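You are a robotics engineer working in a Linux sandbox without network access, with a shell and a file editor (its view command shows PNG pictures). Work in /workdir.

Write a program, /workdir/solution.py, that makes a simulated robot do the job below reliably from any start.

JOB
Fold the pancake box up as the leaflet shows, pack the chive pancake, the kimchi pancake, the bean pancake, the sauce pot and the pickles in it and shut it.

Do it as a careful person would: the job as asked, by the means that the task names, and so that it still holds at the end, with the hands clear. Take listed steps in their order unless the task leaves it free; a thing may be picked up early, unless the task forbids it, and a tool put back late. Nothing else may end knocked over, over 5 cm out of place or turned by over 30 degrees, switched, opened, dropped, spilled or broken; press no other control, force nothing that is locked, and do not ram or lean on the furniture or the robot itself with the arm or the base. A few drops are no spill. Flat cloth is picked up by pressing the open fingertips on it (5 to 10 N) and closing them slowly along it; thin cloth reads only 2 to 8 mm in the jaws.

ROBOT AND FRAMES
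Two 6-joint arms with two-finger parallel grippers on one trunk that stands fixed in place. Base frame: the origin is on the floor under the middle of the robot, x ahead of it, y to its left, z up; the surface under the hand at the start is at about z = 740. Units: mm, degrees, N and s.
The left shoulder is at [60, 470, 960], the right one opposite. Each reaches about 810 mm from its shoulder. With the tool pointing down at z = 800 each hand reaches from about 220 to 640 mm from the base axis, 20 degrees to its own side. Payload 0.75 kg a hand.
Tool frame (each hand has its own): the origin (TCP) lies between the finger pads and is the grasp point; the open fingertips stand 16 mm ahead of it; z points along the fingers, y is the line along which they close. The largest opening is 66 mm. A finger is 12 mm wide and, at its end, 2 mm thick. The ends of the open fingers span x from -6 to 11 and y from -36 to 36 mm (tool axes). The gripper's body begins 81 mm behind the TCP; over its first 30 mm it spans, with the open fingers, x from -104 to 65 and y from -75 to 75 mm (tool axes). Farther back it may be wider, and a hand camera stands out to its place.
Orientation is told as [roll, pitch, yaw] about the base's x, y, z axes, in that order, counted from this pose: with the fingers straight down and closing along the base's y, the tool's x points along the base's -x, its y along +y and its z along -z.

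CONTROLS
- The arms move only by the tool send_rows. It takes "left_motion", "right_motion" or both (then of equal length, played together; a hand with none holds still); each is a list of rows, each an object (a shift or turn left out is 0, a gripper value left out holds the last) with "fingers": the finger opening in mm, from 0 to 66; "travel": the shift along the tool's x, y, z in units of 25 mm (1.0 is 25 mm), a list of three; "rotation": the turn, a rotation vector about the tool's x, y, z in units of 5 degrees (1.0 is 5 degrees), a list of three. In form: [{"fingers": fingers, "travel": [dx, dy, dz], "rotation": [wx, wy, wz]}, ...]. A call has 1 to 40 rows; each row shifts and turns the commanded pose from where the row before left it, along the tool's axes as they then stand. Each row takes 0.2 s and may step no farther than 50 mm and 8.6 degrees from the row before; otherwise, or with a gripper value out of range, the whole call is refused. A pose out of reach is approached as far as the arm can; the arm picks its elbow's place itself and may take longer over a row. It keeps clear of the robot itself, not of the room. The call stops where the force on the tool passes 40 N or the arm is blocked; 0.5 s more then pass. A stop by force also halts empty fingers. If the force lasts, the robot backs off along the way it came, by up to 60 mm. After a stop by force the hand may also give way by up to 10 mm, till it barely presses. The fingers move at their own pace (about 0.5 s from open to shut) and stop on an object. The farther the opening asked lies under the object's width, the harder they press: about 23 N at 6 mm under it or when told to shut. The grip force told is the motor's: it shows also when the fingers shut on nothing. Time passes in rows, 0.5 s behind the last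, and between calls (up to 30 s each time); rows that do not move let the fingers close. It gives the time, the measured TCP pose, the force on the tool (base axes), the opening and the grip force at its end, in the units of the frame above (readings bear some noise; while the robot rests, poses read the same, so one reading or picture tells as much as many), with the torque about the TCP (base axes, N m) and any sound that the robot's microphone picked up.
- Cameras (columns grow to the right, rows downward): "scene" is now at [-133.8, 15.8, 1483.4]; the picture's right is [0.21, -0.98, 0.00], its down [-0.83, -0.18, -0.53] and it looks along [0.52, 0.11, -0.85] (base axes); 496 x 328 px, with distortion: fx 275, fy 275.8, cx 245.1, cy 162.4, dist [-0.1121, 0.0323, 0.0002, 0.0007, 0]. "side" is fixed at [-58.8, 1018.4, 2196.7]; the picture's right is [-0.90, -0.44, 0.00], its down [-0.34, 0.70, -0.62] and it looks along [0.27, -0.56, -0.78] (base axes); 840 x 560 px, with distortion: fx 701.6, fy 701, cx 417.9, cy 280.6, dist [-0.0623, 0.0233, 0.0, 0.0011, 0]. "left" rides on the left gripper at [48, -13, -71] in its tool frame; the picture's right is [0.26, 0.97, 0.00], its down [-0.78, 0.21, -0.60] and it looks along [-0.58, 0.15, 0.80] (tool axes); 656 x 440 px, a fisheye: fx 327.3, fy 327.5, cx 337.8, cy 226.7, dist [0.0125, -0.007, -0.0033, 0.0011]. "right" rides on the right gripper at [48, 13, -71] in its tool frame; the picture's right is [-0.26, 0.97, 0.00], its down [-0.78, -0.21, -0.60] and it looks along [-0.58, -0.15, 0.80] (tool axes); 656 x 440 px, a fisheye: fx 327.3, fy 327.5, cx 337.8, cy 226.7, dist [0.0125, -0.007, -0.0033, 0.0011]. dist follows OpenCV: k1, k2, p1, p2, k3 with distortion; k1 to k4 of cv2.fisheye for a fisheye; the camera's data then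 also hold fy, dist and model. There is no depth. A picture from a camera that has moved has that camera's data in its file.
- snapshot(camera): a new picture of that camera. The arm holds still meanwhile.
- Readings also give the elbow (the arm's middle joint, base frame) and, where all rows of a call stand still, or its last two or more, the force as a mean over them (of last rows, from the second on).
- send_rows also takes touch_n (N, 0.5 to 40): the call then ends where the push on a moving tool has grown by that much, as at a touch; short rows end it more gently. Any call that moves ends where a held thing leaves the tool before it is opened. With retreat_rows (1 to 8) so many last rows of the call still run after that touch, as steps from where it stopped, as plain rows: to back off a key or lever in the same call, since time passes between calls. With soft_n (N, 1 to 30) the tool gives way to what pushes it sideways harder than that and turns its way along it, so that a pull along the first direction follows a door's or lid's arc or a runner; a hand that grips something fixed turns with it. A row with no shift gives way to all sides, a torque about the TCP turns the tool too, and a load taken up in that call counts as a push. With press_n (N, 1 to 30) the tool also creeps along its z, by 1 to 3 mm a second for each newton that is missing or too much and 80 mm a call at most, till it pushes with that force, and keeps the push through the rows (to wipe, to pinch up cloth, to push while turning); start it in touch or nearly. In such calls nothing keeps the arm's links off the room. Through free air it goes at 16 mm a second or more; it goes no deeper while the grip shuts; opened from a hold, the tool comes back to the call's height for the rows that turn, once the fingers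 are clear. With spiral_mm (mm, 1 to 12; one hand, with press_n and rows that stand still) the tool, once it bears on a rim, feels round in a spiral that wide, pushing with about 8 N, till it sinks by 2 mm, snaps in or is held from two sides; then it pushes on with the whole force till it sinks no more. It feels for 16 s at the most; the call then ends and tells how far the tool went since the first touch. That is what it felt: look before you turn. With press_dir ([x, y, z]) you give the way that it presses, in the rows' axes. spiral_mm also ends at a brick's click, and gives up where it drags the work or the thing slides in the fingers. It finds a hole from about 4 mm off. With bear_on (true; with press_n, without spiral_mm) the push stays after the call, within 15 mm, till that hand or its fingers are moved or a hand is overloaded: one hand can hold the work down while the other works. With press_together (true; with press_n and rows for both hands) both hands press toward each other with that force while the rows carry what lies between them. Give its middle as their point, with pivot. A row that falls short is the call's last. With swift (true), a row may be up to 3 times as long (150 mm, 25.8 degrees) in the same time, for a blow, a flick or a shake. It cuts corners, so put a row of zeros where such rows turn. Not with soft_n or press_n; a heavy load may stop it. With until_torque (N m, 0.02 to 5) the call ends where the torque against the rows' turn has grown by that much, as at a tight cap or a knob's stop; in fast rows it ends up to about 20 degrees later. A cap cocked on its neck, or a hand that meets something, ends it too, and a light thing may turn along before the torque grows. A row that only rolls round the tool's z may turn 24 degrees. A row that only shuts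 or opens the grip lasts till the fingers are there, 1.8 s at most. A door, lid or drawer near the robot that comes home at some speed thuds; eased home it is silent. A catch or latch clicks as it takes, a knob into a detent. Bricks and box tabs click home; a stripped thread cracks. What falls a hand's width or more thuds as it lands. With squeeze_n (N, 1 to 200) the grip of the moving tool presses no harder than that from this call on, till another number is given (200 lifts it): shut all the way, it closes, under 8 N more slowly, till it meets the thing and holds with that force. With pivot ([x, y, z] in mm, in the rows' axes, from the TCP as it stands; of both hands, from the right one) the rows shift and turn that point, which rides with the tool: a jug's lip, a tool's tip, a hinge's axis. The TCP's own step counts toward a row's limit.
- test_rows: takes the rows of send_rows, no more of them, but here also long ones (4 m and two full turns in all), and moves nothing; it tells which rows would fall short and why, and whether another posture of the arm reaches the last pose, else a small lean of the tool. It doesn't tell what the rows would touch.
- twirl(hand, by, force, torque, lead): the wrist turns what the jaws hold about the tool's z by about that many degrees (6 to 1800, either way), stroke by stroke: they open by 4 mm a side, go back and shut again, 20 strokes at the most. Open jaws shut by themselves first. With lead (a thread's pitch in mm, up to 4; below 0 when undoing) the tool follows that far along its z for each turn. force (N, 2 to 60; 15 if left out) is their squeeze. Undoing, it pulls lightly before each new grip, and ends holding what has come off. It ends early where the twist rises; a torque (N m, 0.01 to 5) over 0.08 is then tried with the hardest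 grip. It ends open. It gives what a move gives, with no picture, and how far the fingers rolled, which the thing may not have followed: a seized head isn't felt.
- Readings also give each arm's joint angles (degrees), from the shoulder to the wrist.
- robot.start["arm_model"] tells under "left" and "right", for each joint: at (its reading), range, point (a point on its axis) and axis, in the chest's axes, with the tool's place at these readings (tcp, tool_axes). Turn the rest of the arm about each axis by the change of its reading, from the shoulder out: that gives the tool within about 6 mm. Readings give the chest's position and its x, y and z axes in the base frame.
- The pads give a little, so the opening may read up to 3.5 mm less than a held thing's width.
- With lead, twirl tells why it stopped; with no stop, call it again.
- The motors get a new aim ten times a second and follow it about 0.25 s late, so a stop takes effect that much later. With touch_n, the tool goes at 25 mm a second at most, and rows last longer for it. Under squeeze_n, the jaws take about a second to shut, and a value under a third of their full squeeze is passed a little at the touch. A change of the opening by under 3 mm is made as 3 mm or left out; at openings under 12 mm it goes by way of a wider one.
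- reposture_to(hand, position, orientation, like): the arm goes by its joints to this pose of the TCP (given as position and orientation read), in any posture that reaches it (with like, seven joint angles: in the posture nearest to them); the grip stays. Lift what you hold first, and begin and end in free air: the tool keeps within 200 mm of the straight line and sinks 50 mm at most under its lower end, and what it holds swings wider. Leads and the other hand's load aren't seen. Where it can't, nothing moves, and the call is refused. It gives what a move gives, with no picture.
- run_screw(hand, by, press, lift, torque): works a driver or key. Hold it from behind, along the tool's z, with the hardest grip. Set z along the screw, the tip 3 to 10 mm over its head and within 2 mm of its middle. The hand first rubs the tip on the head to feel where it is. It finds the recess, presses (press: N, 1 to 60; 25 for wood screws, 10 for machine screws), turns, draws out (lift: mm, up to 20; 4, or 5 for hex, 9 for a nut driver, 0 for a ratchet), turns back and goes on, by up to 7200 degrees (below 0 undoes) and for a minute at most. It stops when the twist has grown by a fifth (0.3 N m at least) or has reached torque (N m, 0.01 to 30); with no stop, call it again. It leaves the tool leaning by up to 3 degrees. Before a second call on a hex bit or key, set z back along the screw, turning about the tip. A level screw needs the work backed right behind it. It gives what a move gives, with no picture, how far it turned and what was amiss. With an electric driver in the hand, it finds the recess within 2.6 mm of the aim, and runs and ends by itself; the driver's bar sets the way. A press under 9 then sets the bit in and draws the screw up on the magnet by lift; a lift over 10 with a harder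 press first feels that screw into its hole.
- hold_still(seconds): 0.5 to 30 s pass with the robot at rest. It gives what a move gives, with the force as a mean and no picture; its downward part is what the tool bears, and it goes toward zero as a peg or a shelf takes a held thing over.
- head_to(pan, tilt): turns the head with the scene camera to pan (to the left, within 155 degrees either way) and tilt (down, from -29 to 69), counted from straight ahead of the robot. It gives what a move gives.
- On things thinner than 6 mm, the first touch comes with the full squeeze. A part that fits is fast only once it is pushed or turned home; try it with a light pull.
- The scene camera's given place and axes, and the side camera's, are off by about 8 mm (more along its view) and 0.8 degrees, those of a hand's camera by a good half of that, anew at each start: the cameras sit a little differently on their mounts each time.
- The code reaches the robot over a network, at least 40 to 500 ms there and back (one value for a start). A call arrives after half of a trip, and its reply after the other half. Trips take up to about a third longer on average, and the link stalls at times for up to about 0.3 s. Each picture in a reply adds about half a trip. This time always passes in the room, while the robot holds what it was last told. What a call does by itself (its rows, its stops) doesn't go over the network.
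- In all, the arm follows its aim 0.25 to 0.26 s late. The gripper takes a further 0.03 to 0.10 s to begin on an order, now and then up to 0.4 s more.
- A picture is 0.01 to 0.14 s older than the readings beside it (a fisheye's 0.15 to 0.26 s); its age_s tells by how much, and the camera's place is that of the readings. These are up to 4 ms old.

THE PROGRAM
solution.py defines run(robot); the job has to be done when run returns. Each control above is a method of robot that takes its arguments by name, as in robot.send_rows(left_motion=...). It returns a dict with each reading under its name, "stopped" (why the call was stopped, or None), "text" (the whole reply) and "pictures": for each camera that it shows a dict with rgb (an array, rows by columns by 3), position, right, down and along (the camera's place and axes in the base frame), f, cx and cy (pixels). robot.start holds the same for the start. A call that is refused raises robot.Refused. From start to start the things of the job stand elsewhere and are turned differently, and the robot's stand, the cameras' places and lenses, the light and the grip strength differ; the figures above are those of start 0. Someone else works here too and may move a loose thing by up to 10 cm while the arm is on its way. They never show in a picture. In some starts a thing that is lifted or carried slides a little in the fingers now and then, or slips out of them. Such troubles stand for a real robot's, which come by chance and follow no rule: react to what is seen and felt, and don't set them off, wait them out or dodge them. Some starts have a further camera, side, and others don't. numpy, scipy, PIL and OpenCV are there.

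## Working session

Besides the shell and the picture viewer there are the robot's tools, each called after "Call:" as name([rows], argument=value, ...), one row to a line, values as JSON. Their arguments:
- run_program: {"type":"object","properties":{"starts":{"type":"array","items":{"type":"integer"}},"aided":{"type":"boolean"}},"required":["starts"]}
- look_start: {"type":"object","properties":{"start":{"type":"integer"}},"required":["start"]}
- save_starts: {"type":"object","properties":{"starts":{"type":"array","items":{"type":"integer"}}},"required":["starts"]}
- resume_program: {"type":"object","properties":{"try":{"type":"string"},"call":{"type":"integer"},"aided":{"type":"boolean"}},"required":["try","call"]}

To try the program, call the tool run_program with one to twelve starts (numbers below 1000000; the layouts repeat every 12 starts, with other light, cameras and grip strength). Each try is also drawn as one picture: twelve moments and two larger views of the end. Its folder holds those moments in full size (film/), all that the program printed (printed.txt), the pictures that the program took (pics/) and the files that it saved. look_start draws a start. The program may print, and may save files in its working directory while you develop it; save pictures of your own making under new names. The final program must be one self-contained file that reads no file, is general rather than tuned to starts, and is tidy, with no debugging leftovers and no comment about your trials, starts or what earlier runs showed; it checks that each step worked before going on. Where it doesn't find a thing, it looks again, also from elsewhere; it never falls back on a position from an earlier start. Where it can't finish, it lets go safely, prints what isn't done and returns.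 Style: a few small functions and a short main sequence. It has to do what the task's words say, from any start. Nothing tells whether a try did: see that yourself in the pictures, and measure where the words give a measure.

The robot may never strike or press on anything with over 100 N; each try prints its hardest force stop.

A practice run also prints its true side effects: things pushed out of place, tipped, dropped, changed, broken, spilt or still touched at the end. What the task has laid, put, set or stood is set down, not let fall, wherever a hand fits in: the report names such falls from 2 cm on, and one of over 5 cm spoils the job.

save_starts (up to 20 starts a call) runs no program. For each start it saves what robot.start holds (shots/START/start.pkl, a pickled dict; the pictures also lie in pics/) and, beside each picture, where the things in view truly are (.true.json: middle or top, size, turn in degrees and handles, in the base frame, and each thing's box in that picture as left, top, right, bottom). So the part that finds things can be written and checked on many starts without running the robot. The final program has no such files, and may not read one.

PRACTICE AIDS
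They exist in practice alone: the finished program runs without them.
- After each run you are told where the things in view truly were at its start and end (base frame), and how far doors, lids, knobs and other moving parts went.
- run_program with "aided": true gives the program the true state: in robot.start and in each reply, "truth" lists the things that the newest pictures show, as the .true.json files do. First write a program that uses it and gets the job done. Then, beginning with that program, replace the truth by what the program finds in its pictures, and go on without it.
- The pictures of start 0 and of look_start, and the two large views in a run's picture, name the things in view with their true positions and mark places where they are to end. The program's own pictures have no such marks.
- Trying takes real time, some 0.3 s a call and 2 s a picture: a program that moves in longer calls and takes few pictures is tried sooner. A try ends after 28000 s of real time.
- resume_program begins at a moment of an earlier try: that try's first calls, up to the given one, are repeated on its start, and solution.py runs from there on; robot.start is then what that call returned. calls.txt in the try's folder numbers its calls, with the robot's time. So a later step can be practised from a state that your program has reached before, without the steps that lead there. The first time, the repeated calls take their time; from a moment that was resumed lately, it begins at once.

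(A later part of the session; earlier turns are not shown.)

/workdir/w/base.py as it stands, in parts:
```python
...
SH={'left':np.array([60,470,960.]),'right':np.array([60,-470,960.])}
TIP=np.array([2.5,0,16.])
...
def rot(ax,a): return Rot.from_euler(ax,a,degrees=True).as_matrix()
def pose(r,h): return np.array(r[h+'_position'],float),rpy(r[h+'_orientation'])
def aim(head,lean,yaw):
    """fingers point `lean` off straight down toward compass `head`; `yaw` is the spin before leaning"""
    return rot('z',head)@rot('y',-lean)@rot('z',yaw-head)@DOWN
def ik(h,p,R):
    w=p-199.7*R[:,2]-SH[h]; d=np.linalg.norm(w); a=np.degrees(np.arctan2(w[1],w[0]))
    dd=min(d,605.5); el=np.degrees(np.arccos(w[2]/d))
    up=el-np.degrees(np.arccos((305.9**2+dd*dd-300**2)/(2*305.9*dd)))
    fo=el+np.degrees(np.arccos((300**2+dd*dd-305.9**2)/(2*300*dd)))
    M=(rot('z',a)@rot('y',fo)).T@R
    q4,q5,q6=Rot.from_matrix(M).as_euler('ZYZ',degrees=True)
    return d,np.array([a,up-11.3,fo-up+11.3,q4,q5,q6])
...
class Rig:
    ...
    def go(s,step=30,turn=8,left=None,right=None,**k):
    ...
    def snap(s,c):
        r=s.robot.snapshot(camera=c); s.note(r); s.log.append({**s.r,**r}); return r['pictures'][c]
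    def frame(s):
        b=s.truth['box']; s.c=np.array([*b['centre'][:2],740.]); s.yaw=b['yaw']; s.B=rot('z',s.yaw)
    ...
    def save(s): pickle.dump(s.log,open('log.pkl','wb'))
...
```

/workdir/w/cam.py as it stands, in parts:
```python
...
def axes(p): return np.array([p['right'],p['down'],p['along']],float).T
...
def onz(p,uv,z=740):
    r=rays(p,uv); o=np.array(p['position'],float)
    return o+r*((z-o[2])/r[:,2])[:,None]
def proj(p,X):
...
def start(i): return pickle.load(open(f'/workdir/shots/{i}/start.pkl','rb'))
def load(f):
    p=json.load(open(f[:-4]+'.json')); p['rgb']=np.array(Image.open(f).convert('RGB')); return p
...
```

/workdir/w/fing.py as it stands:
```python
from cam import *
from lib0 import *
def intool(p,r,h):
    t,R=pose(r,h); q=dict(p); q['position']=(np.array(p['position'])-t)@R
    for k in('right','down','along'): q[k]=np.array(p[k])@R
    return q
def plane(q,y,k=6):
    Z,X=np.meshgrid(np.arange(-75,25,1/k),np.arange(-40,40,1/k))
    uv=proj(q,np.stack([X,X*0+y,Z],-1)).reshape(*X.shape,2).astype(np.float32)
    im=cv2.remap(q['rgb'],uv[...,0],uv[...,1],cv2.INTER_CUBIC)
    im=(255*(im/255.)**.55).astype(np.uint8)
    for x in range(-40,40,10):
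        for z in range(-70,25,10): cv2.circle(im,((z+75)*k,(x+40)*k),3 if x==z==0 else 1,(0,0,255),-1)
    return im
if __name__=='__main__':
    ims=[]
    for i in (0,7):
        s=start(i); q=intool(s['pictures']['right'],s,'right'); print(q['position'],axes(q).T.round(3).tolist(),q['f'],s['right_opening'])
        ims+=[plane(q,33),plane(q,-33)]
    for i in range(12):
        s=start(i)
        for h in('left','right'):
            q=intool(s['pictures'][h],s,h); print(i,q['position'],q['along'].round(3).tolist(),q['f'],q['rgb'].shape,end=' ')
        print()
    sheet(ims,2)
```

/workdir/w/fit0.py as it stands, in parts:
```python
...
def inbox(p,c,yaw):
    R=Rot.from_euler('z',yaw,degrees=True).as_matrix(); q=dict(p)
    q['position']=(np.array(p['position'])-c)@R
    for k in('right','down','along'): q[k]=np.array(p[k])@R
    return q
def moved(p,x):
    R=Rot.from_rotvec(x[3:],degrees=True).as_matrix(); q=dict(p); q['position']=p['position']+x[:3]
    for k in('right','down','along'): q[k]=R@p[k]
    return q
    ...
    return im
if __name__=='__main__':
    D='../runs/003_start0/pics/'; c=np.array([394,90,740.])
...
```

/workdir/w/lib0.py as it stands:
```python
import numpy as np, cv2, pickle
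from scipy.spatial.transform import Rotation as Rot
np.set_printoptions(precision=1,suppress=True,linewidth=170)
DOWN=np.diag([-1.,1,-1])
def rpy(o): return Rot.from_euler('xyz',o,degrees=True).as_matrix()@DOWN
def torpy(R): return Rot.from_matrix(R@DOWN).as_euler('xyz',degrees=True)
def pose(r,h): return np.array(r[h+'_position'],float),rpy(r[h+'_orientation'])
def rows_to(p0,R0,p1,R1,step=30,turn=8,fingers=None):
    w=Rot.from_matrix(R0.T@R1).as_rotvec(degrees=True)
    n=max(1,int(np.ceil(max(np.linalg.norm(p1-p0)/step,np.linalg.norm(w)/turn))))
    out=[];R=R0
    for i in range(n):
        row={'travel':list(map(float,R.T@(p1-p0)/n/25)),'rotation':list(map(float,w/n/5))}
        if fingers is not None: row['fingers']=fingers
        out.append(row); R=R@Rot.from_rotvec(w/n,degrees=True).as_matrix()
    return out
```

```bash
cd /workdir/w; python3 -c "
from base import *
np.set_printoptions(precision=2)
L=pickle.load(open('../runs/004_start0/log.pkl','rb'))
for h in ('left','right'):
  last=None
  for r in L:
    if not r.get('cmd'): continue
    qc=ik(h,*r['cmd'][h])[1]; qm=ik(h,*pose(r,h))[1]
    if last is not None and np.allclose(last,qc): continue
    if r['t']<16 or r['t']>36: print(h[0],r['t'],'dq',(qc-last).round(1) if last is not None else (qm,r[h+'_joint angles']),'err',qm-qc,r[h+'_force'])
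    last=qc
"
```

```text
l 4.1 dq (array([-64.06,  49.04,  64.71,   4.16,  39.43,  -6.84]), [64.1, 49.1, 0.0, 64.6, -4.2, 39.4, 6.8]) err [ 0.13 -0.31  0.85  1.03  0.54 -0.69] [-3.9, 7.4, 1.9]
l 6.0 dq [ 0.   4.6  0.3  0.4 -4.9 -0.5] err [ 0.11 -0.06  0.04  1.33  0.61 -0.56] [-2.0, 5.3, 2.6]
l 7.1 dq [ 0.   1.1 -0.1  0.1 -1.  -0.1] err [ 0.13 -0.55  0.15  1.19  0.67 -0.42] [-5.2, 8.6, 8.1]
l 8.3 dq [ 0.   1.2 -0.2  0.1 -0.9 -0.1] err [ 0.1  -1.29 -0.1   1.36  0.58 -0.57] [-5.5, 10.0, 14.8]
l 9.4 dq [ 0.   1.2 -0.3  0.1 -0.9 -0.1] err [ 0.11 -2.11 -0.19  1.34  0.39 -0.53] [-5.6, 11.1, 19.6]
r 4.1 dq (array([ 17.63,  14.51, 147.8 ,  96.12,  29.99, -59.76]), [17.6, 14.6, 0.0, 147.7, 95.9, 30.0, -59.6]) err [ 0.49 -0.66 -0.19  0.7   0.44  0.06] [0.4, 0.6, 1.2]
r 10.7 dq [ 0.   5.3 -0.4  8.3  0.8 -9.6] err [ 0.46 -0.64  0.19  0.57 -0.04  0.24] [-2.1, -1.2, 4.1]
r 11.9 dq [ 0.   1.3 -0.2  1.9  0.3 -2.2] err [ 0.52 -0.64  0.31  0.67  0.02  0.19] [-3.2, -1.6, 3.4]
r 13.1 dq [ 0.   1.3 -0.2  1.8  0.3 -2.1] err [ 0.48 -0.62  0.23  0.53  0.02  0.31] [-2.6, -0.1, 4.7]
r 14.2 dq [ 0.   1.3 -0.2  1.8  0.4 -2.1] err [ 0.69 -0.64  0.23  0.73 -0.01  0.33] [-3.0, -0.9, 4.1]
r 15.3 dq [ 0.   1.3 -0.2  1.7  0.4 -2. ] err [ 0.32 -1.38  0.43 -0.31  0.45  0.96] [-12.0, -12.3, 27.0]
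r 37.7 dq [-7.7 -3.3  5.4 -4.   2.8 -3.7] err [ 0.09  0.42  0.02  0.05 -0.31  0.29] [3.9, 0.6, -5.6]
r 40.0 dq [ 9.8  5.2 -7.4  6.1 -3.5  3.6] err [-0.18 -0.7   0.75 -0.34  0.02  0.06] [-4.1, -2.6, 3.3]
r 42.5 dq [ -9.8  -7.7   7.5 -10.6   3.3   1.5] err [-0.03  0.18  0.05 -0.47 -0.3   0.61] [3.5, 1.9, -5.2]
r 45.2 dq [11.3 10.5 -9.2 14.5 -3.5 -4.3] err [-0.24 -0.71  0.69 -0.61  0.03  0.42] [-2.5, -2.8, 4.0]
r 47.6 dq [  0.  -12.6   0.2 -27.7  -0.7  30.3] err [-0.22  0.49  0.56 -0.31 -0.3   0.35] [1.3, 1.1, -4.0]
r 50.4 dq [-11.3  -5.1   8.7  -0.6   4.8 -10.3] err [ 0.23  0.5  -0.08  0.15 -0.36  0.28] [4.2, 1.9, -4.0]
r 52.7 dq [  0.   12.3   0.1  22.7  -0.  -25.8] err [ 0.07 -0.61  0.12 -0.34 -0.34  0.5 ] [-0.7, -0.7, 3.1]
r 55.4 dq [12.   4.6 -9.6  3.5 -4.7  8.9] err [-0.11 -0.48  0.57 -0.25  0.02  0.16] [-4.0, -2.9, 2.6]
r 56.7 dq [ 0.   3.2 -0.4  5.9  0.9 -6.5] err [-0.06 -0.59  0.54 -0.41 -0.52  0.59] [-3.3, -1.0, 3.2]
r 59.6 dq [  0.  -16.5   0.2 -36.4  -0.7  39.8] err [-0.03  0.7   0.37 -0.38 -0.22  0.32] [0.6, 0.9, -3.7]
```

```bash
cd /workdir; cat > w/e2.py <<'E'
def main(g):
    g.frame(); rng=np.random.default_rng(int(g.c[0]))
    park={'left':(np.array([330,470,980.]),aim(0,0,0),66),'right':(np.array([330,-470,980.]),aim(0,0,0),66)}
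    g.robot.head_to(pan=0,tilt=52)
    g.go(left=[park['left']],right=[park['right']]); g.snap('scene')
    for h,sg in(('left',1),('right',-1)):
        n=0; last=np.array([0,0,0.]); lt=park[h][0]
        while n<20:
            t=np.array([rng.uniform(280,560),sg*rng.uniform(-100,300),rng.uniform(800,980)])
            v=np.array([*rng.uniform(-35,35,2),-sg*45+rng.uniform(-130,130)])
            f=lambda v:aim(np.degrees(np.arctan2(v[1],v[0])),np.hypot(*v[:2]),v[2])
            R=f(v); way=[(lt+(t-lt)*s,f(last+(v-last)*s)) for s in np.linspace(0,1,7)[1:]]
            qs=[ik(h,a-b@TIP,b) for a,b in way]
            if any(d>590 or not 20<q[4]<120 or abs(q[5])>165 or q[1]>66 for d,q in qs): continue
            if max((a+b@[-104,0,-130])[0] for a,b in way)>650: continue
            cam=t+R@[48,0,-87]; d=R@[-.35,0,.93]; hit=(cam+d*(740-cam[2])/d[2]-g.c)@g.B
            if d[2]>-.6 or abs(hit[0])>90 or not -150<hit[1]<320: continue
            g.go(**{h:way},step=45); g.snap(h); n+=1; last=v; lt=t
        g.go(**{h:[(lt+(park[h][0]-lt)*s,f(last*(1-s))) for s in np.linspace(0,1,7)[1:]]})
E
cat w/base.py w/e2.py > solution.py
```

```text
(no output)
```

Call:
run_program(starts=[0,6,7], aided=true)

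```text
start 0: the program ran to its end; ended at 199 s after 85 calls; force stops 0; side effects: none; picture: runs/005_start0/film.png
truly, at the start (base frame, mm): pancake box middle [394.0, 90.0, 741.0], turned 166.0 degrees; chive pancake middle [299.0, 345.0, 748.0], turned -34.0 degrees; pancake box inside top [394.0, 88.0, 743.0], turned 166.0 degrees; kimchi pancake middle [505.0, 437.0, 748.0], turned 110.0 degrees; bean pancake middle [571.0, 309.0, 748.0], turned 143.0 degrees; sauce pot middle [379.0, -353.0, 752.0], turned -25.0 degrees; pickles middle [524.0, -291.0, 752.0], turned -49.0 degrees; pancake box lid middle [337.0, -140.0, 741.0], turned to 0.0 degrees (shut 90.0, open 0.0); pancake box back wall middle [365.0, -28.0, 741.0], turned to -0.0 degrees (shut 90.0, open 0.0); pancake box right lid wing middle [224.0, -115.0, 741.0], turned to 0.0 degrees (shut 90.0, open 0.0); pancake box right back ear middle [243.0, 3.0, 741.0], turned to 0.0 degrees (shut 90.0, open 0.0); pancake box left lid wing middle [448.0, -171.0, 741.0], turned to 0.0 degrees (shut 90.0, open 0.0); pancake box left back ear middle [487.0, -58.0, 741.0], turned to 0.0 degrees (shut 90.0, open 0.0); pancake box inner wall middle [437.0, 259.0, 741.0], turned to 0.0 degrees (shut 90.0, open 0.0); pancake box lid flap middle [310.0, -247.0, 741.0], turned to 0.0 degrees (shut 90.0, open 0.0); pancake box wall top middle [430.0, 233.0, 741.0], turned to -0.0 degrees (shut 90.0, open 0.0)
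truly, at the end (base frame, mm): pancake box middle [394.0, 90.0, 741.0], turned 166.0 degrees; chive pancake middle [299.0, 345.0, 748.0], turned -34.0 degrees; pancake box inside top [394.0, 88.0, 743.0], turned 166.0 degrees; kimchi pancake middle [505.0, 437.0, 748.0], turned 110.0 degrees; bean pancake middle [571.0, 309.0, 748.0], turned 143.0 degrees; sauce pot middle [379.0, -353.0, 752.0], turned -25.0 degrees; pickles middle [524.0, -291.0, 752.0], turned -49.0 degrees; pancake box lid flap middle [310.0, -247.0, 741.0], turned to 0.0 degrees (shut 90.0, open 0.0); pancake box right front ear middle [302.0, 239.0, 741.0], turned to -0.0 degrees (shut 90.0, open 0.0); pancake box inner wall middle [437.0, 259.0, 741.0], turned to 0.0 degrees (shut 90.0, open 0.0); pancake box wall top middle [430.0, 233.0, 741.0], turned to -0.0 degrees (shut 90.0, open 0.0); pancake box front wall middle [424.0, 207.0, 741.0], turned to -0.0 degrees (shut 90.0, open 0.0); pancake box left lid wing middle [448.0, -171.0, 741.0], turned to 0.0 degrees (shut 90.0, open 0.0); pancake box lid middle [337.0, -140.0, 741.0], turned to 0.0 degrees (shut 90.0, open 0.0); pancake box right side middle [272.0, 120.0, 741.0], turned to 0.0 degrees (shut 90.0, open 0.0); pancake box left front ear middle [546.0, 178.0, 741.0], turned to -0.0 degrees (shut 90.0, open 0.0)
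truly, parts that move: pancake box lid turns from 90 (shut) to 0 (open) degrees: 0 at the start, 0 to 0 on the way, 0 at the end; pancake box back wall turns from 90 (shut) to 0 (open) degrees: -0 at the start, -0 to -0 on the way, -0 at the end; pancake box right lid wing turns from 90 (shut) to 0 (open) degrees: 0 at the start, 0 to 0 on the way, 0 at the end; pancake box right back ear turns from 90 (shut) to 0 (open) degrees: 0 at the start, 0 to 0 on the way, 0 at the end; pancake box left lid wing turns from 90 (shut) to 0 (open) degrees: 0 at the start, 0 to 0 on the way, 0 at the end; pancake box left back ear turns from 90 (shut) to 0 (open) degrees: 0 at the start, 0 to 0 on the way, 0 at the end; pancake box inner wall turns from 90 (shut) to 0 (open) degrees: 0 at the start, 0 to 0 on the way, 0 at the end; pancake box lid flap turns from 90 (shut) to 0 (open) degrees: 0 at the start, 0 to 0 on the way, 0 at the end

start 6: the program ran to its end; ended at 171 s after 85 calls; force stops 0; side effects: none; picture: runs/005_start6/film.png
truly, at the start (base frame, mm): pancake box middle [439.0, -37.0, 741.0], turned -179.0 degrees; chive pancake middle [373.0, 353.0, 748.0], turned 89.0 degrees; pancake box inside top [439.0, -39.0, 743.0], turned -179.0 degrees; kimchi pancake middle [587.0, 312.0, 748.0], turned -93.0 degrees; bean pancake middle [402.0, 227.0, 748.0], turned 66.0 degrees; sauce pot middle [362.0, -502.0, 752.0], turned -61.0 degrees; pickles middle [431.0, -602.0, 752.0], turned -143.0 degrees; pancake box back wall middle [440.0, -158.0, 741.0], turned to -0.0 degrees (shut 90.0, open 0.0); pancake box right front ear middle [311.0, 83.0, 741.0], turned to -0.0 degrees (shut 90.0, open 0.0); pancake box lid middle [442.0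, -273.0, 741.0], turned to 0.0 degrees (shut 90.0, open 0.0); pancake box right back ear middle [315.0, -159.0, 741.0], turned to 0.0 degrees (shut 90.0, open 0.0); pancake box right lid wing middle [326.0, -278.0, 741.0], turned to 0.0 degrees (shut 90.0, open 0.0); pancake box wall top middle [437.0, 111.0, 741.0], turned to -0.0 degrees (shut 90.0, open 0.0); pancake box front wall middle [437.0, 84.0, 741.0], turned to -0.0 degrees (shut 90.0, open 0.0); pancake box inner wall middle [436.0, 138.0, 741.0], turned to 0.0 degrees (shut 90.0, open 0.0); pancake box right side middle [313.0, -39.0, 741.0], turned to 0.0 degrees (shut 90.0, open 0.0)
truly, at the end (base frame, mm): pancake box middle [439.0, -37.0, 741.0], turned -179.0 degrees; chive pancake middle [373.0, 353.0, 748.0], turned 89.0 degrees; pancake box inside top [439.0, -39.0, 743.0], turned -179.0 degrees; kimchi pancake middle [587.0, 312.0, 748.0], turned -93.0 degrees; bean pancake middle [402.0, 227.0, 748.0], turned 66.0 degrees; sauce pot middle [362.0, -502.0, 752.0], turned -61.0 degrees; pickles middle [431.0, -602.0, 752.0], turned -143.0 degrees; pancake box lid flap middle [444.0, -384.0, 741.0], turned to 0.0 degrees (shut 90.0, open 0.0); pancake box right lid wing middle [326.0, -278.0, 741.0], turned to 0.0 degrees (shut 90.0, open 0.0); pancake box lid middle [442.0, -273.0, 741.0], turned to 0.0 degrees (shut 90.0, open 0.0); pancake box left lid wing middle [558.0, -275.0, 741.0], turned to 0.0 degrees (shut 90.0, open 0.0); pancake box right back ear middle [315.0, -159.0, 741.0], turned to 0.0 degrees (shut 90.0, open 0.0); pancake box back wall middle [440.0, -158.0, 741.0], turned to -0.0 degrees (shut 90.0, open 0.0); pancake box inner wall middle [436.0, 138.0, 741.0], turned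 to 0.0 degrees (shut 90.0, open 0.0); pancake box wall top middle [437.0, 111.0, 741.0], turned to -0.0 degrees (shut 90.0, open 0.0)
truly, parts that move: pancake box back wall turns from 90 (shut) to 0 (open) degrees: -0 at the start, -0 to -0 on the way, -0 at the end; pancake box right front ear turns from 90 (shut) to 0 (open) degrees: -0 at the start, -0 to -0 on the way, -0 at the end; pancake box lid turns from 90 (shut) to 0 (open) degrees: 0 at the start, 0 to 0 on the way, 0 at the end; pancake box right back ear turns from 90 (shut) to 0 (open) degrees: 0 at the start, 0 to 0 on the way, 0 at the end; pancake box right lid wing turns from 90 (shut) to 0 (open) degrees: 0 at the start, 0 to 0 on the way, 0 at the end; pancake box wall top turns from 90 (shut) to 0 (open) degrees: -0 at the start, -0 to -0 on the way, -0 at the end; pancake box front wall turns from 90 (shut) to 0 (open) degrees: -0 at the start, -0 to -0 on the way, -0 at the end; pancake box inner wall turns from 90 (shut) to 0 (open) degrees: 0 at the start, 0 to 0 on the way, 0 at the end

start 7: the program ran to its end; ended at 170 s after 85 calls; force stops 0; side effects: none; picture: runs/005_start7/film.png
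truly, at the start (base frame, mm): pancake box middle [477.0, -37.0, 741.0], turned 20.0 degrees; chive pancake middle [349.0, 373.0, 748.0], turned -29.0 degrees; pancake box inside top [476.0, -35.0, 743.0], turned 20.0 degrees; kimchi pancake middle [580.0, 500.0, 748.0], turned -153.0 degrees; bean pancake middle [636.0, 223.0, 748.0], turned -170.0 degrees; sauce pot middle [712.0, -292.0, 752.0], turned 151.0 degrees; pickles middle [528.0, -303.0, 752.0], turned 162.0 degrees; pancake box lid flap middle [356.0, 289.0, 741.0], turned to 0.0 degrees (shut 90.0, open 0.0); pancake box lid middle [395.0, 185.0, 741.0], turned to 0.0 degrees (shut 90.0, open 0.0); pancake box right lid wing middle [502.0, 228.0, 741.0], turned to 0.0 degrees (shut 90.0, open 0.0); pancake box left lid wing middle [285.0, 148.0, 741.0], turned to 0.0 degrees (shut 90.0, open 0.0); pancake box back wall middle [435.0, 77.0, 741.0], turned to -0.0 degrees (shut 90.0, open 0.0); pancake box left side middle [359.0, -80.0, 741.0], turned to 0.0 degrees (shut 90.0, open 0.0); pancake box right back ear middle [553.0, 120.0, 741.0], turned to 0.0 degrees (shut 90.0, open 0.0); pancake box left back ear middle [317.0, 32.0, 741.0], turned to 0.0 degrees (shut 90.0, open 0.0); pancake box left front ear middle [401.0, -195.0, 741.0], turned to -0.0 degrees (shut 90.0, open 0.0)
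truly, at the end (base frame, mm): pancake box middle [477.0, -37.0, 741.0], turned 20.0 degrees; chive pancake middle [349.0, 373.0, 748.0], turned -29.0 degrees; pancake box inside top [476.0, -35.0, 743.0], turned 20.0 degrees; kimchi pancake middle [580.0, 500.0, 748.0], turned -153.0 degrees; bean pancake middle [636.0, 223.0, 748.0], turned -170.0 degrees; sauce pot middle [712.0, -292.0, 752.0], turned 151.0 degrees; pickles middle [528.0, -303.0, 752.0], turned 162.0 degrees; pancake box lid flap middle [356.0, 289.0, 741.0], turned to 0.0 degrees (shut 90.0, open 0.0); pancake box left front ear middle [401.0, -195.0, 741.0], turned to -0.0 degrees (shut 90.0, open 0.0); pancake box lid middle [395.0, 185.0, 741.0], turned to 0.0 degrees (shut 90.0, open 0.0); pancake box right lid wing middle [502.0, 228.0, 741.0], turned to 0.0 degrees (shut 90.0, open 0.0); pancake box left lid wing middle [285.0, 148.0, 741.0], turned to 0.0 degrees (shut 90.0, open 0.0); pancake box inner wall middle [537.0, -201.0, 741.0], turned to 0.0 degrees (shut 90.0, open 0.0); pancake box wall top middle [528.0, -176.0, 741.0], turned to -0.0 degrees (shut 90.0, open 0.0); pancake box front wall middle [519.0, -150.0, 741.0], turned to -0.0 degrees (shut 90.0, open 0.0)
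truly, parts that move: pancake box lid flap turns from 90 (shut) to 0 (open) degrees: 0 at the start, 0 to 0 on the way, 0 at the end; pancake box lid turns from 90 (shut) to 0 (open) degrees: 0 at the start, 0 to 0 on the way, 0 at the end; pancake box right lid wing turns from 90 (shut) to 0 (open) degrees: 0 at the start, 0 to 0 on the way, 0 at the end; pancake box left lid wing turns from 90 (shut) to 0 (open) degrees: 0 at the start, 0 to 0 on the way, 0 at the end; pancake box back wall turns from 90 (shut) to 0 (open) degrees: -0 at the start, -0 to -0 on the way, -0 at the end; pancake box left side turns from 90 (shut) to 0 (open) degrees: 0 at the start, 0 to 0 on the way, 0 at the end; pancake box right back ear turns from 90 (shut) to 0 (open) degrees: 0 at the start, 0 to 0 on the way, 0 at the end; pancake box left back ear turns from 90 (shut) to 0 (open) degrees: 0 at the start, 0 to 0 on the way, 0 at the end
```

```bash
cd /workdir/w; cat > fit1.py <<'E'
from fit0 import *
from base import pose,ik,rot
HALF=np.array([(0,-197),(36,-197),(38,-200),(72,-200),(74,-197),(95.5,-197),(98.5,-151.5),(105,-151.5),(138,-151.5),(147.7,-131.5),(147.7,-93.3),(149.7,-93.3),(149.7,93.3),(147.7,93.3),(147.7,129),(138,148),(105,148),(105,153),(115,160),(125,173),(137,193),(137,305),(97,320),(97,328),(92,328),(82,368),(0,368)])
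SEG=[i for i in range(len(HALF)-1) if np.linalg.norm(HALF[i+1]-HALF[i])>14]
def samples(half=HALF):
    P=[];N=[];T=[];I=[]
    for sg in(1,-1):
        for i in SEG:
            a,b=half[i],half[i+1];L=np.linalg.norm(b-a);t=(b-a)/L
            for s in np.linspace(4,L-4,max(2,int(L/7))):
                if i==15 and s>20: continue
                P.append([*((a+t*s)*[sg,1]),3]);N.append([t[1]*sg,-t[0],0]);T.append([t[0]*sg,t[1],0]);I.append((i,s/L))
    return map(np.array,(P,N,T,I))
def edges(q,P,N,T,w,img):
    uv=proj(q,P); t=proj(q,P+T)-uv; t/=np.linalg.norm(t,axis=1)[:,None]; n=t[:,::-1]*[1,-1]
    n*=np.sign(((proj(q,P+N)-uv)*n).sum(1))[:,None]
    s=np.arange(-w-5,w+5.01,.5); pr=0
    for k in(-2,-1,0,1,2):
        m=(uv[:,None]+k*t[:,None]+s[None,:,None]*n[:,None]).astype(np.float32)
        pr=pr+cv2.remap(img,m[...,0],m[...,1],cv2.INTER_LINEAR)/5
    a,b=pr[:,:-20],pr[:,20:]
    ca,cb=np.log(a[...,0]/(a[...,2]+1)+.01),np.log(b[...,0]/(b[...,2]+1)+.01)
    d=pr[:,8:-12]-pr[:,12:-8]
    sc=(d[...,0]-np.exp(cb)*d[...,2])/(a[...,0]+1)
    good=(ca-cb>.2)&(a[...,0]>85)&(b[...,0]>70)&(b[...,2]>50)
    k=np.clip((sc*good).argmax(1),1,sc.shape[1]-2); i=np.arange(len(P))
    l,m,r=sc[i,k-1],sc[i,k],sc[i,k+1]
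    ok=good[i,k]&(m>.05)&(m>=l)&(m>=r)
    off=s[10:-10][k]+.25*(r-l)/np.maximum(2*m-l-r,1e-6)
    return ok,uv+off[:,None]*n,n
def fit(p,half=HALF,x=np.zeros(6),ws=(35,20,10,5,3)):
    img=p['rgb'].astype(np.float32); P,N,T,I=samples(half)
    for w in ws:
        ok,uv,n=edges(moved(p,x),P,N,T,w,img)
        f=lambda x:np.r_[((proj(moved(p,x),P[ok])-uv[ok])*n[ok]).sum(1),x/[30,30,30,10,10,10]*w/3]
        r=least_squares(f,x,loss='cauchy',f_scale=w/5); x=r.x
    q=moved(p,x); sd=np.sqrt(np.diag(np.linalg.inv(r.jac.T@r.jac)))*.5
    res=((onz(q,uv[ok],3)-P[ok])*N[ok]).sum(1)
    v=q['position']-P[ok]; facing=(v*N[ok]).sum(1)/v[:,2]
    return q,x,sd,ok.sum(),np.median(abs(f(x))),np.c_[I[ok],res,facing]
if __name__=='__main__':
    out=[]
    for st in(0,6,7):
        L=pickle.load(open(f'../runs/005_start{st}/log.pkl','rb')); b=L[0]['truth'][0]; c=np.array([*b['centre'][:2],740.])
        for r in L[1:]:
            for h,p in r['pictures'].items():
                if h!='scene':
                    p=inbox(p,c,b['yaw']); q,x,sd,n,m,res=fit(p); out.append(dict(st=st,h=h,p=p,q=q,x=x,sd=sd,n=n,m=m,res=res,r={k:v for k,v in r.items() if k!='pictures'},c=c,yaw=b['yaw']))
    half=HALF.copy()
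    for it in range(1):
        R=np.vstack([o['res'] for o in out if o['m']<.6 and o['n']>80])
        for i in SEG:
            r=R[R[:,0]==i]; A=np.c_[1-r[:,1],r[:,1],np.maximum(r[:,3],0)]
            x=least_squares(lambda x:A@x-r[:,2],np.zeros(3),loss='cauchy',f_scale=.5).x
            print(half[i],half[i+1],len(r),x)
    print([(int(o['n']),round(float(o['m']),2)) for o in out[::4]])
    pickle.dump(out,open('cal.pkl','wb'))
E
time python3 fit1.py
```

```text
[   0. -197.] [  36. -197.] 471 [-0.1 -0.   0.1]
[  38. -200.] [  72. -200.] 365 [-0.2 -0.1  0.2]
[  74. -197.] [  95.5 -197. ] 274 [ 0.  -0.1  0. ]
[  95.5 -197. ] [  98.5 -151.5] 582 [0.2 0.2 0.3]
[ 105.  -151.5] [ 138.  -151.5] 400 [1.  0.8 0.1]
[ 138.  -151.5] [ 147.7 -131.5] 314 [ 0.1  0.3 -0.9]
[ 147.7 -131.5] [147.7 -93.3] 556 [-0.  -0.   0.3]
[149.7 -93.3] [149.7  93.3] 3161 [-0.1 -0.1  0.1]
[147.7  93.3] [147.7 129. ] 602 [-0. -0. -0.]
[147.7 129. ] [138. 148.] 361 [-0.1  0.2 -0.1]
[138. 148.] [105. 148.] 250 [0.9 0.9 2. ]
[115. 160.] [125. 173.] 247 [0.3 0.3 1.5]
[125. 173.] [137. 193.] 371 [ 0.4 -0.7  1. ]
[137. 193.] [137. 305.] 1549 [0.1 0.  0.1]
[137. 305.] [ 97. 320.] 529 [0.5 1.5 1.7]
[ 92. 328.] [ 82. 368.] 510 [ 0.4 -1.4 -0.3]
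[ 82. 368.] [  0. 368.] 1028 [-0.1 -0.1  0.8]
[(162, 0.17), (105, 0.15), (123, 0.1), (109, 0.16), (110, 0.12), (93, 0.1), (51, 0.09), (70, 0.22), (108, 0.14), (55, 0.1), (108, 0.12), (156, 0.13), (142, 0.17), (73, 0.17), (191, 0.16), (151, 0.15), (78, 0.21), (93, 0.23), (114, 0.21), (119, 0.2), (127, 0.15), (107, 0.1), (177, 0.2), (103, 0.15), (78, 0.15), (77, 0.12), (117, 0.13), (74, 0.18), (74, 0.12), (118, 0.15)]
real	0m3.947s
user	0m3.762s
sys	0m0.327s
```

```bash
cd /workdir/w; sed -i 's/(105,-151.5),(138,-151.5)/(105,-152.4),(137.7,-152.4)/; s/(138,148),(105,148)/(137.7,149),(105,149)/; s/(137,193),(137,305),(97,320)/(137,194.5),(137,305.5),(97,321.5)/; s/(92,328),(82,368)/(92.4,328),(80.5,368)/; s/(115,160),(125,173)/(115.2,159.8),(125.2,172.8)/' fit1.py; python3 fit1.py >/dev/null; cat > fit2.py <<'E'
from fit0 import *
from fing import intool
def lines(m,o):
    P=[];T=[];N=[]
    x0,x1,z,xa,xc,yc=m
    for sg in(1,-1):
        for a,b,n,k in(((x0,0,z),(xa,0,-44),(-1,0,0),14),((x0,0,z),(x1,0,z),(0,0,1),8),((x1,2,z),(xc,yc,-44),(1,.3,.3),14)):
            a=np.array(a);b=np.array(b)
            for s in np.linspace(.15 if k==8 else .05,.85 if k==8 else .75,k): P.append((a+(b-a)*s+[0,o/2,0])*[1,sg,1]);T.append((b-a)*[1,sg,1]/50);N.append(np.array(n)*[1,sg,1])
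    return map(np.array,(P,T,N))
def fedges(q,m,o,w):
    P,T,N=lines(m,o); img=q['rgb'][...,0].astype(np.float32)
    uv=proj(q,P); t=proj(q,P+T)-uv; t/=np.linalg.norm(t,axis=1)[:,None]; n=t[:,::-1]*[1,-1]
    n*=np.sign(((proj(q,P+N*.3)-uv)*n).sum(1))[:,None]
    s=np.arange(-w-4,w+4.01,.5); pr=0
    for k in(-1,0,1):
        mm=(uv[:,None]+k*t[:,None]+s[None,:,None]*n[:,None]).astype(np.float32); pr=pr+cv2.remap(img,mm[...,0],mm[...,1],cv2.INTER_LINEAR)/3
    sc=(pr[:,10:-6]-pr[:,6:-10]); good=(pr[:,:-16]<70)&(pr[:,16:]>85)
    k=np.clip((sc*good).argmax(1),1,sc.shape[1]-2); i=np.arange(len(P)); l,c,r=sc[i,k-1],sc[i,k],sc[i,k+1]
    off=s[8:-8][k]+.25*np.clip((r-l)/np.maximum(2*c-l-r,1e-6),-1,1)
    return good[i,k]&(c>10),uv+off[:,None]*n,n
def res(q,m,o,x,e):
    ok,uv,n=e; P,_,_=lines(m,o); return ((proj(moved(q,x),P)-uv)*n).sum(1)[ok]
def one(q,m,o):
    x=np.zeros(6)
    for w in(30,15,8,4):
        e=fedges(moved(q,x),m,o,w); x=least_squares(lambda x:np.r_[res(q,m,o,x,e),x/[3,3,3,.3,.3,.3]*w/12],x,loss='cauchy',f_scale=w/4).x
    return x,e
if __name__=='__main__':
    m=np.array([-2.3,7.2,16,-11,24,12]); Q=[]
    for i in range(12):
        s=start(i)
        for h in('left','right'):
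            q=intool(s['pictures'][h],s,h); q['position']=np.array([48.5,-13 if h=='left' else 13,-71]); Q.append(q)
    for it in range(3):
        XE=[one(q,m,65.9) for q in Q]
        f=lambda v:np.concatenate([np.r_[res(q,v[:6],65.9,v[6+6*i:12+6*i],XE[i][1])/.3,v[6+6*i:12+6*i]/[3,3,3,.3,.3,.3]] for i,q in enumerate(Q)])
        v=least_squares(f,np.r_[m,np.concatenate([x for x,e in XE])],loss='soft_l1',f_scale=2).x; m=v[:6]; print(m.round(2).tolist(),np.median(abs(f(v)))*.3)
    X=v[6:].reshape(12,12); print(X); print(X.mean(0),X.std(0)); print([int(e[0].sum()) for x,e in XE])
E
time python3 fit2.py
```

```text
[-1.2, 8.6, 17.44, -11.35, 24.94, 15.5] 0.11297125724410445
[-1.22, 8.6, 17.62, -11.47, 24.83, 15.97] 0.10438437776621513
[-1.22, 8.6, 17.64, -11.47, 24.83, 16.02] 0.1012170562473471
[[ 6.8  3.3  0.   1.8  0.9  1.8  1.5 -3.9  0.6 -1.8  0.4 -1. ]
 [-2.4  7.8  4.6  0.8 -0.1  0.5 -0.4 -9.5  1.2 -0.1  0.  -0.2]
 [-0.6  4.7 -1.6  1.8  0.4  0.2 -7.5 -4.2  5.1 -2.3 -1.1 -0.8]
 [ 0.2  4.7  2.6  1.7  0.1  0.1 -0.9 -2.8 -0.9 -1.9 -0.2 -0.8]
 [ 5.3  3.4 -0.6  1.4  1.2  1.2 -4.2 -1.5  3.6 -2.3 -0.6 -1.3]
 [-2.3  3.3 -0.2  2.4 -0.7  1.  -0.5 -4.2  8.3 -1.5 -0.  -0.6]
 [ 3.2  5.1 -3.6  1.5 -0.   0.6  1.8 -2.5 -2.6 -2.4  0.2 -0.6]
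 [ 5.1  2.8 -3.3  2.1  1.   0.8 -0.  -5.5  2.7 -1.8 -0.4 -0.3]
 [-2.8 -0.1 -1.9  2.4 -0.9  1.   4.7 -0.1 -5.  -3.   0.7 -1.1]
 [ 0.7  4.1 -5.4  1.4 -0.   0.9 -1.9 -2.3  6.6 -1.9 -0.1 -0.5]
 [-2.5  6.1  0.7  1.2 -0.8  0.6 -3.9 -2.9 -0.6 -1.9 -0.9 -0.6]
 [-2.2  3.9  8.6  2.3 -0.1  0.2  5.1 -1.  -8.5 -2.2  0.6 -1.4]]
[ 0.7  4.1  0.   1.8  0.1  0.7 -0.5 -3.4  0.9 -1.9 -0.1 -0.8] [3.4 1.8 3.7 0.5 0.7 0.5 3.5 2.3 4.6 0.7 0.5 0.3]
[58, 72, 61, 69, 67, 72, 69, 72, 62, 72, 71, 71, 72, 72, 71, 71, 70, 72, 69, 69, 71, 70, 62, 71]
real	0m51.218s
user	0m53.489s
sys	0m0.064s
```

```bash
cd /workdir/w; python3 - <<'E'
import re
s=open('fit2.py').read()
s=s.replace("x0,x1,z,xa,xc,yc=m","x0,x1,z,xa,xc,yc,y0,ya,yt=m").replace("(((x0,0,z),(xa,0,-44),(-1,0,0),14),((x0,0,z),(x1,0,z),(0,0,1),8),((x1,2,z)","(((x0,y0,z),(xa,ya,-44),(-1,0,0),14),((x0,y0,z),(x1,y0,z),(0,0,1),8),((x1,yt,z)")
s=s[:s.index("if __name__")]+'''
if __name__=='__main__':
    from scipy.sparse import lil_matrix
    m=np.array([-1.2,8.6,17.6,-11.5,24.8,16,0,1,2]); Q=[]
    for i in range(12):
        s=start(i)
        for h in('left','right'):
            q=intool(s['pictures'][h],s,h); Q.append((q,65.9,len(Q)))
    D='../runs/003_start0/pics/'
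    L=pickle.load(open('../runs/003_start0/log.pkl','rb')); print(sorted({r.get('right_opening',0) for r in L}))
    o=[r['right_opening'] for r in L if 20<r.get('right_opening',0)<40][0]
    for n,o,k in(('037_right',o,1),('026_right',0,1),('022_left',0,0)): Q.append(({**Q[k][0],'rgb':load(D+n+'.png')['rgb']},o,k))
    X=np.array([one(q,m,o)[0] for q,o,k in Q[:24]])
    for it in range(3):
        E=[fedges(moved(q,X[k]),m,o,8) for q,o,k in Q]
        parts=lambda v:[np.r_[res(q,v[:9],o,v[9+6*k:15+6*k],e)/.3,v[9+6*k:15+6*k]/[3,3,3,.3,.3,.3]] for (q,o,k),e in zip(Q,E)]
        v=np.r_[m,X.ravel()]; ps=parts(v); S=lil_matrix((sum(map(len,ps)),len(v))); a=0
        for p,(q,o,k) in zip(ps,Q): S[a:a+len(p),:9]=1; S[a:a+len(p),9+6*k:15+6*k]=1; a+=len(p)
        from scipy.optimize._numdiff import approx_derivative as ad
        f=lambda v:np.concatenate(parts(v))
        v=least_squares(f,v,jac=lambda v:ad(f,v,method='2-point',sparsity=S).toarray(),loss='soft_l1',f_scale=2,max_nfev=25).x; m=v[:9]; X=v[9:].reshape(-1,6); print(m.round(2).tolist(),np.median(abs(f(v)))*.3,[np.median(abs(p)).round(2) for p in parts(v)[-3:]])
    X=v[9:].reshape(12,12); print(X[[0,6,7]]); print(X.mean(0),X.std(0)); np.save('he.npy',X)
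'''
open('fit2.py','w').write(s)
E
time python3 fit2.py
```

```text
[0, 29.7, 65.9]
[-0.97, 9.19, 16.19, -19.5, 22.45, 22.82, -0.07, 4.39, 0.53] 0.12227065527419878 [np.float64(1.38), np.float64(2.11), np.float64(1.64)]
[-0.97, 9.29, 16.61, -21.24, 21.72, 25.66, -0.07, 5.15, 0.31] 0.11411333827945735 [np.float64(1.12), np.float64(2.08), np.float64(1.75)]
[-0.97, 9.27, 16.38, -21.32, 21.58, 25.87, -0.08, 5.2, 0.32] 0.11006208682212036 [np.float64(1.07), np.float64(1.86), np.float64(1.32)]
[[ 8.2 -0.7  1.7  0.1 -0.   0.8  1.1 -1.1 -1.2 -0.3  0.3 -0.3]
 [ 3.5  1.8 -2.9  0.  -0.4 -0.2  1.1  1.7 -3.7 -0.4  0.1  0.4]
 [ 6.1 -1.8 -1.9  0.1  0.3 -0.4 -0.8 -2.5  0.7 -0.3 -0.5  0.4]]
[ 0.9  0.5  0.9  0.1 -0.  -0.1 -1.5  0.4 -0.9 -0.1 -0.   0.1] [4.  2.7 3.6 0.3 0.3 0.4 4.2 3.5 4.5 0.3 0.2 0.3]
real	0m10.405s
user	0m13.181s
sys	0m0.068s
```

```bash
cd /workdir/w; cat > fit3.py <<'E'
from fit0 import *
from fing import intool
from base import pose,ik,rot,SH,TIP
out=pickle.load(open('cal.pkl','rb')); HE=np.load('he.npy')
def fk(h,q):
    A=rot('z',q[0]); U=A@rot('y',q[1]+11.3); F=A@rot('y',q[1]+q[2]); R=F@Rot.from_euler('ZYZ',q[3:],degrees=True).as_matrix()
    return SH[h]+305.9*U[:,2]+300*F[:,2]+199.7*R[:,2],R
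def data(st,h):
    s=start(st); ct=moved(intool(s['pictures'][h],s,h),HE[st,:6] if h=='left' else HE[st,6:]); D=[]
    for o in out:
        if o['st']==st and o['h']==h and o['m']<.35 and o['sd'][:3].max()<2.5:
            B=rot('z',o['yaw']); R=B@axes(o['q'])@axes(ct).T; p=o['c']+B@o['q']['position']-R@ct['position']
            pr,Rr=pose(o['r'],h); q=ik(h,pr,Rr)[1]; D.append((p,R,pr,Rr,q,q-ik(h,*o['r']['cmd'][h])[1],o['sd']))
    return D
if __name__=='__main__':
  for st in(0,6,7):
    for h in('left','right'):
        D=data(st,h)
        A=np.array([np.r_[q,p-pr,Rot.from_matrix(R@Rr.T).as_rotvec(degrees=True),Rot.from_matrix(Rr.T@R).as_rotvec(degrees=True),ik(h,p,R)[1]-q] for p,R,pr,Rr,q,e,sd in D])
        if st==6:
            for a in A[:12]: print(a[:6].round(),a[6:9],a[9:12],a[12:15],a[15:])
        print(st,h,len(D),A.mean(0)[6:],'\n   ',A.std(0)[6:])
E
python3 fit3.py
```

```text
0 left 19 [ 1.3  2.9  1.3  0.   0.9 -0.7  0.2  0.   0.8  0.6  0.3 -0.6 -0.7  1.4  1.5] 
    [1.2 1.7 1.5 1.  0.5 0.4 0.8 1.  0.4 0.1 0.3 0.5 0.5 0.5 0.5]
0 right 19 [ 1.4 -3.3  1.8  0.9  2.2  0.6 -0.7 -0.2 -0.8 -1.2  0.1 -0.5  2.7  1.3 -2.8] 
    [2.2 2.8 2.8 1.  0.7 0.6 1.3 2.1 1.1 0.2 0.4 0.9 0.8 0.7 0.7]
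[-51.  50.  43. -15.  80.  28.] [1.9 1.  3.3] [-2.6  2.1  0.9] [ 2.4 -2.2 -1.1] [ 1.3 -0.9  1.8 -3.4 -1.3  1. ]
[-35.  56.  43. -13.  80.   6.] [0.6 1.1 5. ] [-3.2  1.   1.3] [ 3.1 -1.5 -1.1] [ 1.2 -1.6  2.8 -3.4 -1.9  1. ]
[-36.  44.  69. -30.  60. 110.] [5.  1.7 5.8] [-2.9  1.1  2.2] [-2.1 -2.3 -2.1] [ 1.3 -0.7  1.1 -3.7 -1.   1.1]
[-27.  46.  46. -30.  93.  95.] [ 2.3 -0.1  8.1] [-3.8  0.9  1. ] [-1.6 -3.7 -0.1] [ 1.3 -0.8  1.2 -3.7 -0.9  1.1]
[-39.  12. 118. -12.  24.  52.] [2.8 4.4 2.7] [-2.   0.9  3.1] [-0.2 -1.  -3.7] [ 1.1 -0.6  0.6 -2.8 -0.5 -0.1]
[-61.  28.  97.  -4.  26.  22.] [5.  5.7 0.1] [-1.4  1.6  2.8] [ 0.2 -0.7 -3.4] [ 1.1 -0.5  1.2 -2.4 -1.1 -0.2]
[-47.   4. 124.  -7.  23.  81.] [2.2 3.8 2.4] [-1.7  1.4  2.8] [-0.3 -0.6 -3.4] [ 1.1 -0.6  0.5 -2.7 -0.1 -0.1]
[-46.  22.  94.  -5.  61.   7.] [ 0.7 -0.5  3.8] [-2.3  2.2  2.2] [ 3.1 -0.6 -2.3] [ 1.4 -0.3 -0.1 -3.6  0.3  0.8]
[-54.  22.  78.  -3.  79.  -9.] [-0.5 -1.8  3.5] [-2.1  2.8  1.1] [ 3.4  0.4 -1.2] [ 1.3  0.  -0.6 -3.6  0.5  0.8]
[-36.  34.  78. -17.  60. -47.] [2.  2.  3.4] [-2.9  0.8  2. ] [ 2.7  1.1 -2.1] [ 1.3 -0.9  1.6 -3.4 -1.4  1. ]
[-42.  10. 106. -11.  41. 126.] [1.7 2.1 3.1] [-2.3  1.5  2.1] [-1.4 -1.1 -3. ] [ 1.2 -0.5  0.5 -3.4 -0.2  0.7]
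[-51.  55.  46.   2.  67. 110.] [ 0.9  3.7 -0. ] [-2.2  2.2  1. ] [-1.2 -2.5 -1.7] [ 1.3 -1.   2.  -3.3 -1.3  0.9]
6 left 20 [ 1.7  2.5  2.5 -2.3  1.6  1.9  0.4 -1.2 -2.2  1.2 -0.7  1.  -3.4 -0.7  0.8] 
    [1.9 2.4 3.3 0.9 0.8 0.8 2.1 1.3 1.1 0.1 0.4 0.9 0.6 0.7 0.6]
[ 68.   4. 110. -28.  53.  67.] [-0.6 -1.5  2.5] [ 1.8  2.2 -1.2] [-1.5  1.6  2.1] [-1.2 -0.9  0.1  3.2 -0.5 -1.2]
[ 35.  46.  74. -14.  98.  41.] [-1.3  3.  -1. ] [ 2.3  1.1 -1.5] [-2.4  1.6 -0.2] [-0.7 -0.  -0.3  2.5 -0.2 -0.5]
[ 51.   6. 113. -23.  36. -30.] [-0.8 -1.1  2.9] [ 2.1  1.3 -1.3] [-0.8 -1.3  2.4] [-0.9 -0.8  0.3  3.2 -0.6 -1.1]
[ 24. -17. 126.  18.  62.  47.] [3.3 1.9 6.2] [ 2.4  0.7 -1.4] [-2.   1.3  1.6] [-1.6  0.  -0.7  2.7  0.6 -0.9]
[ 65.  38.  71. -16.  56. -34.] [-0.7 -1.1  5.6] [ 2.   2.3 -0.9] [-1.6 -2.   1.8] [-1.  -1.1  0.7  3.4 -0.5 -1.1]
[ 62.  38.  53. -11.  93. 122.] [-1.9 -0.9  3.4] [ 2.1  2.1 -0.3] [0.8 2.8 0.2] [-0.9 -1.3  1.3  2.7 -0.9 -0.6]
[ 55.  40.  71. -17.  95.  67.] [-2.7  0.9  0.5] [ 2.2  1.8 -0.9] [-1.8  2.4 -0.1] [-0.8 -0.8  0.6  2.6 -0.7 -0.7]
[ 46.  40.  79. -22.  66.  -5.] [-1.6  0.9  0.3] [ 2.3  1.4 -1.3] [-2.5 -0.9  1.3] [-0.8 -0.6  0.3  2.8 -0.7 -0.6]
[32. 10. 99.  3. 69. 79.] [1.3 2.6 3.6] [ 2.3  0.9 -1.3] [-0.9  2.2  1.4] [-1.  -0.  -0.5  2.6  0.2 -0.5]
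[ 61.  34.  81. -30.  72. -87.] [-3.7 -2.1 -0.1] [ 2.2  2.  -1.1] [ 0.8 -2.8  1.2] [-0.8 -1.2  1.3  2.8 -1.3 -0.4]
[ 24.  25.  68.  16.  85. -16.] [0.7 1.8 6.5] [ 2.5  0.4 -0.8] [-2.1 -1.5  0.6] [-0.8 -0.4 -0.   2.5 -0.2 -0.2]
[ 37.  51.  51.  19. 104.  58.] [0.9 1.8 5. ] [ 2.6  1.  -1. ] [-2.2  1.9 -0.5] [-0.9 -0.6  0.6  2.5 -0.6 -0.7]
6 right 20 [-0.6  0.5  2.6  2.2  1.4 -1.1 -1.3 -0.   1.  -0.9 -0.7  0.3  2.8 -0.5 -0.8] 
    [1.9 1.7 2.4 0.3 0.6 0.4 1.1 2.  0.9 0.2 0.4 0.5 0.4 0.4 0.4]
7 left 20 [ 1.2 -0.5  0.6 -0.5  0.3  2.3 -0.1 -0.1 -2.5  0.2 -0.  -0.1 -0.4 -0.1 -2. ] 
    [1.5 1.7 0.7 0.7 0.7 0.4 0.3 0.3 0.5 0.5 0.3 0.5 1.2 0.4 1.2]
7 right 19 [-2.3  3.5  0.6 -1.1 -1.8  1.9  0.4  0.  -2.4  1.  -0.3  0.3 -2.2 -0.7 -0.3] 
    [1.4 2.4 2.1 0.5 0.4 0.6 0.9 1.3 0.8 0.3 0.4 0.8 0.7 0.5 0.6]
```

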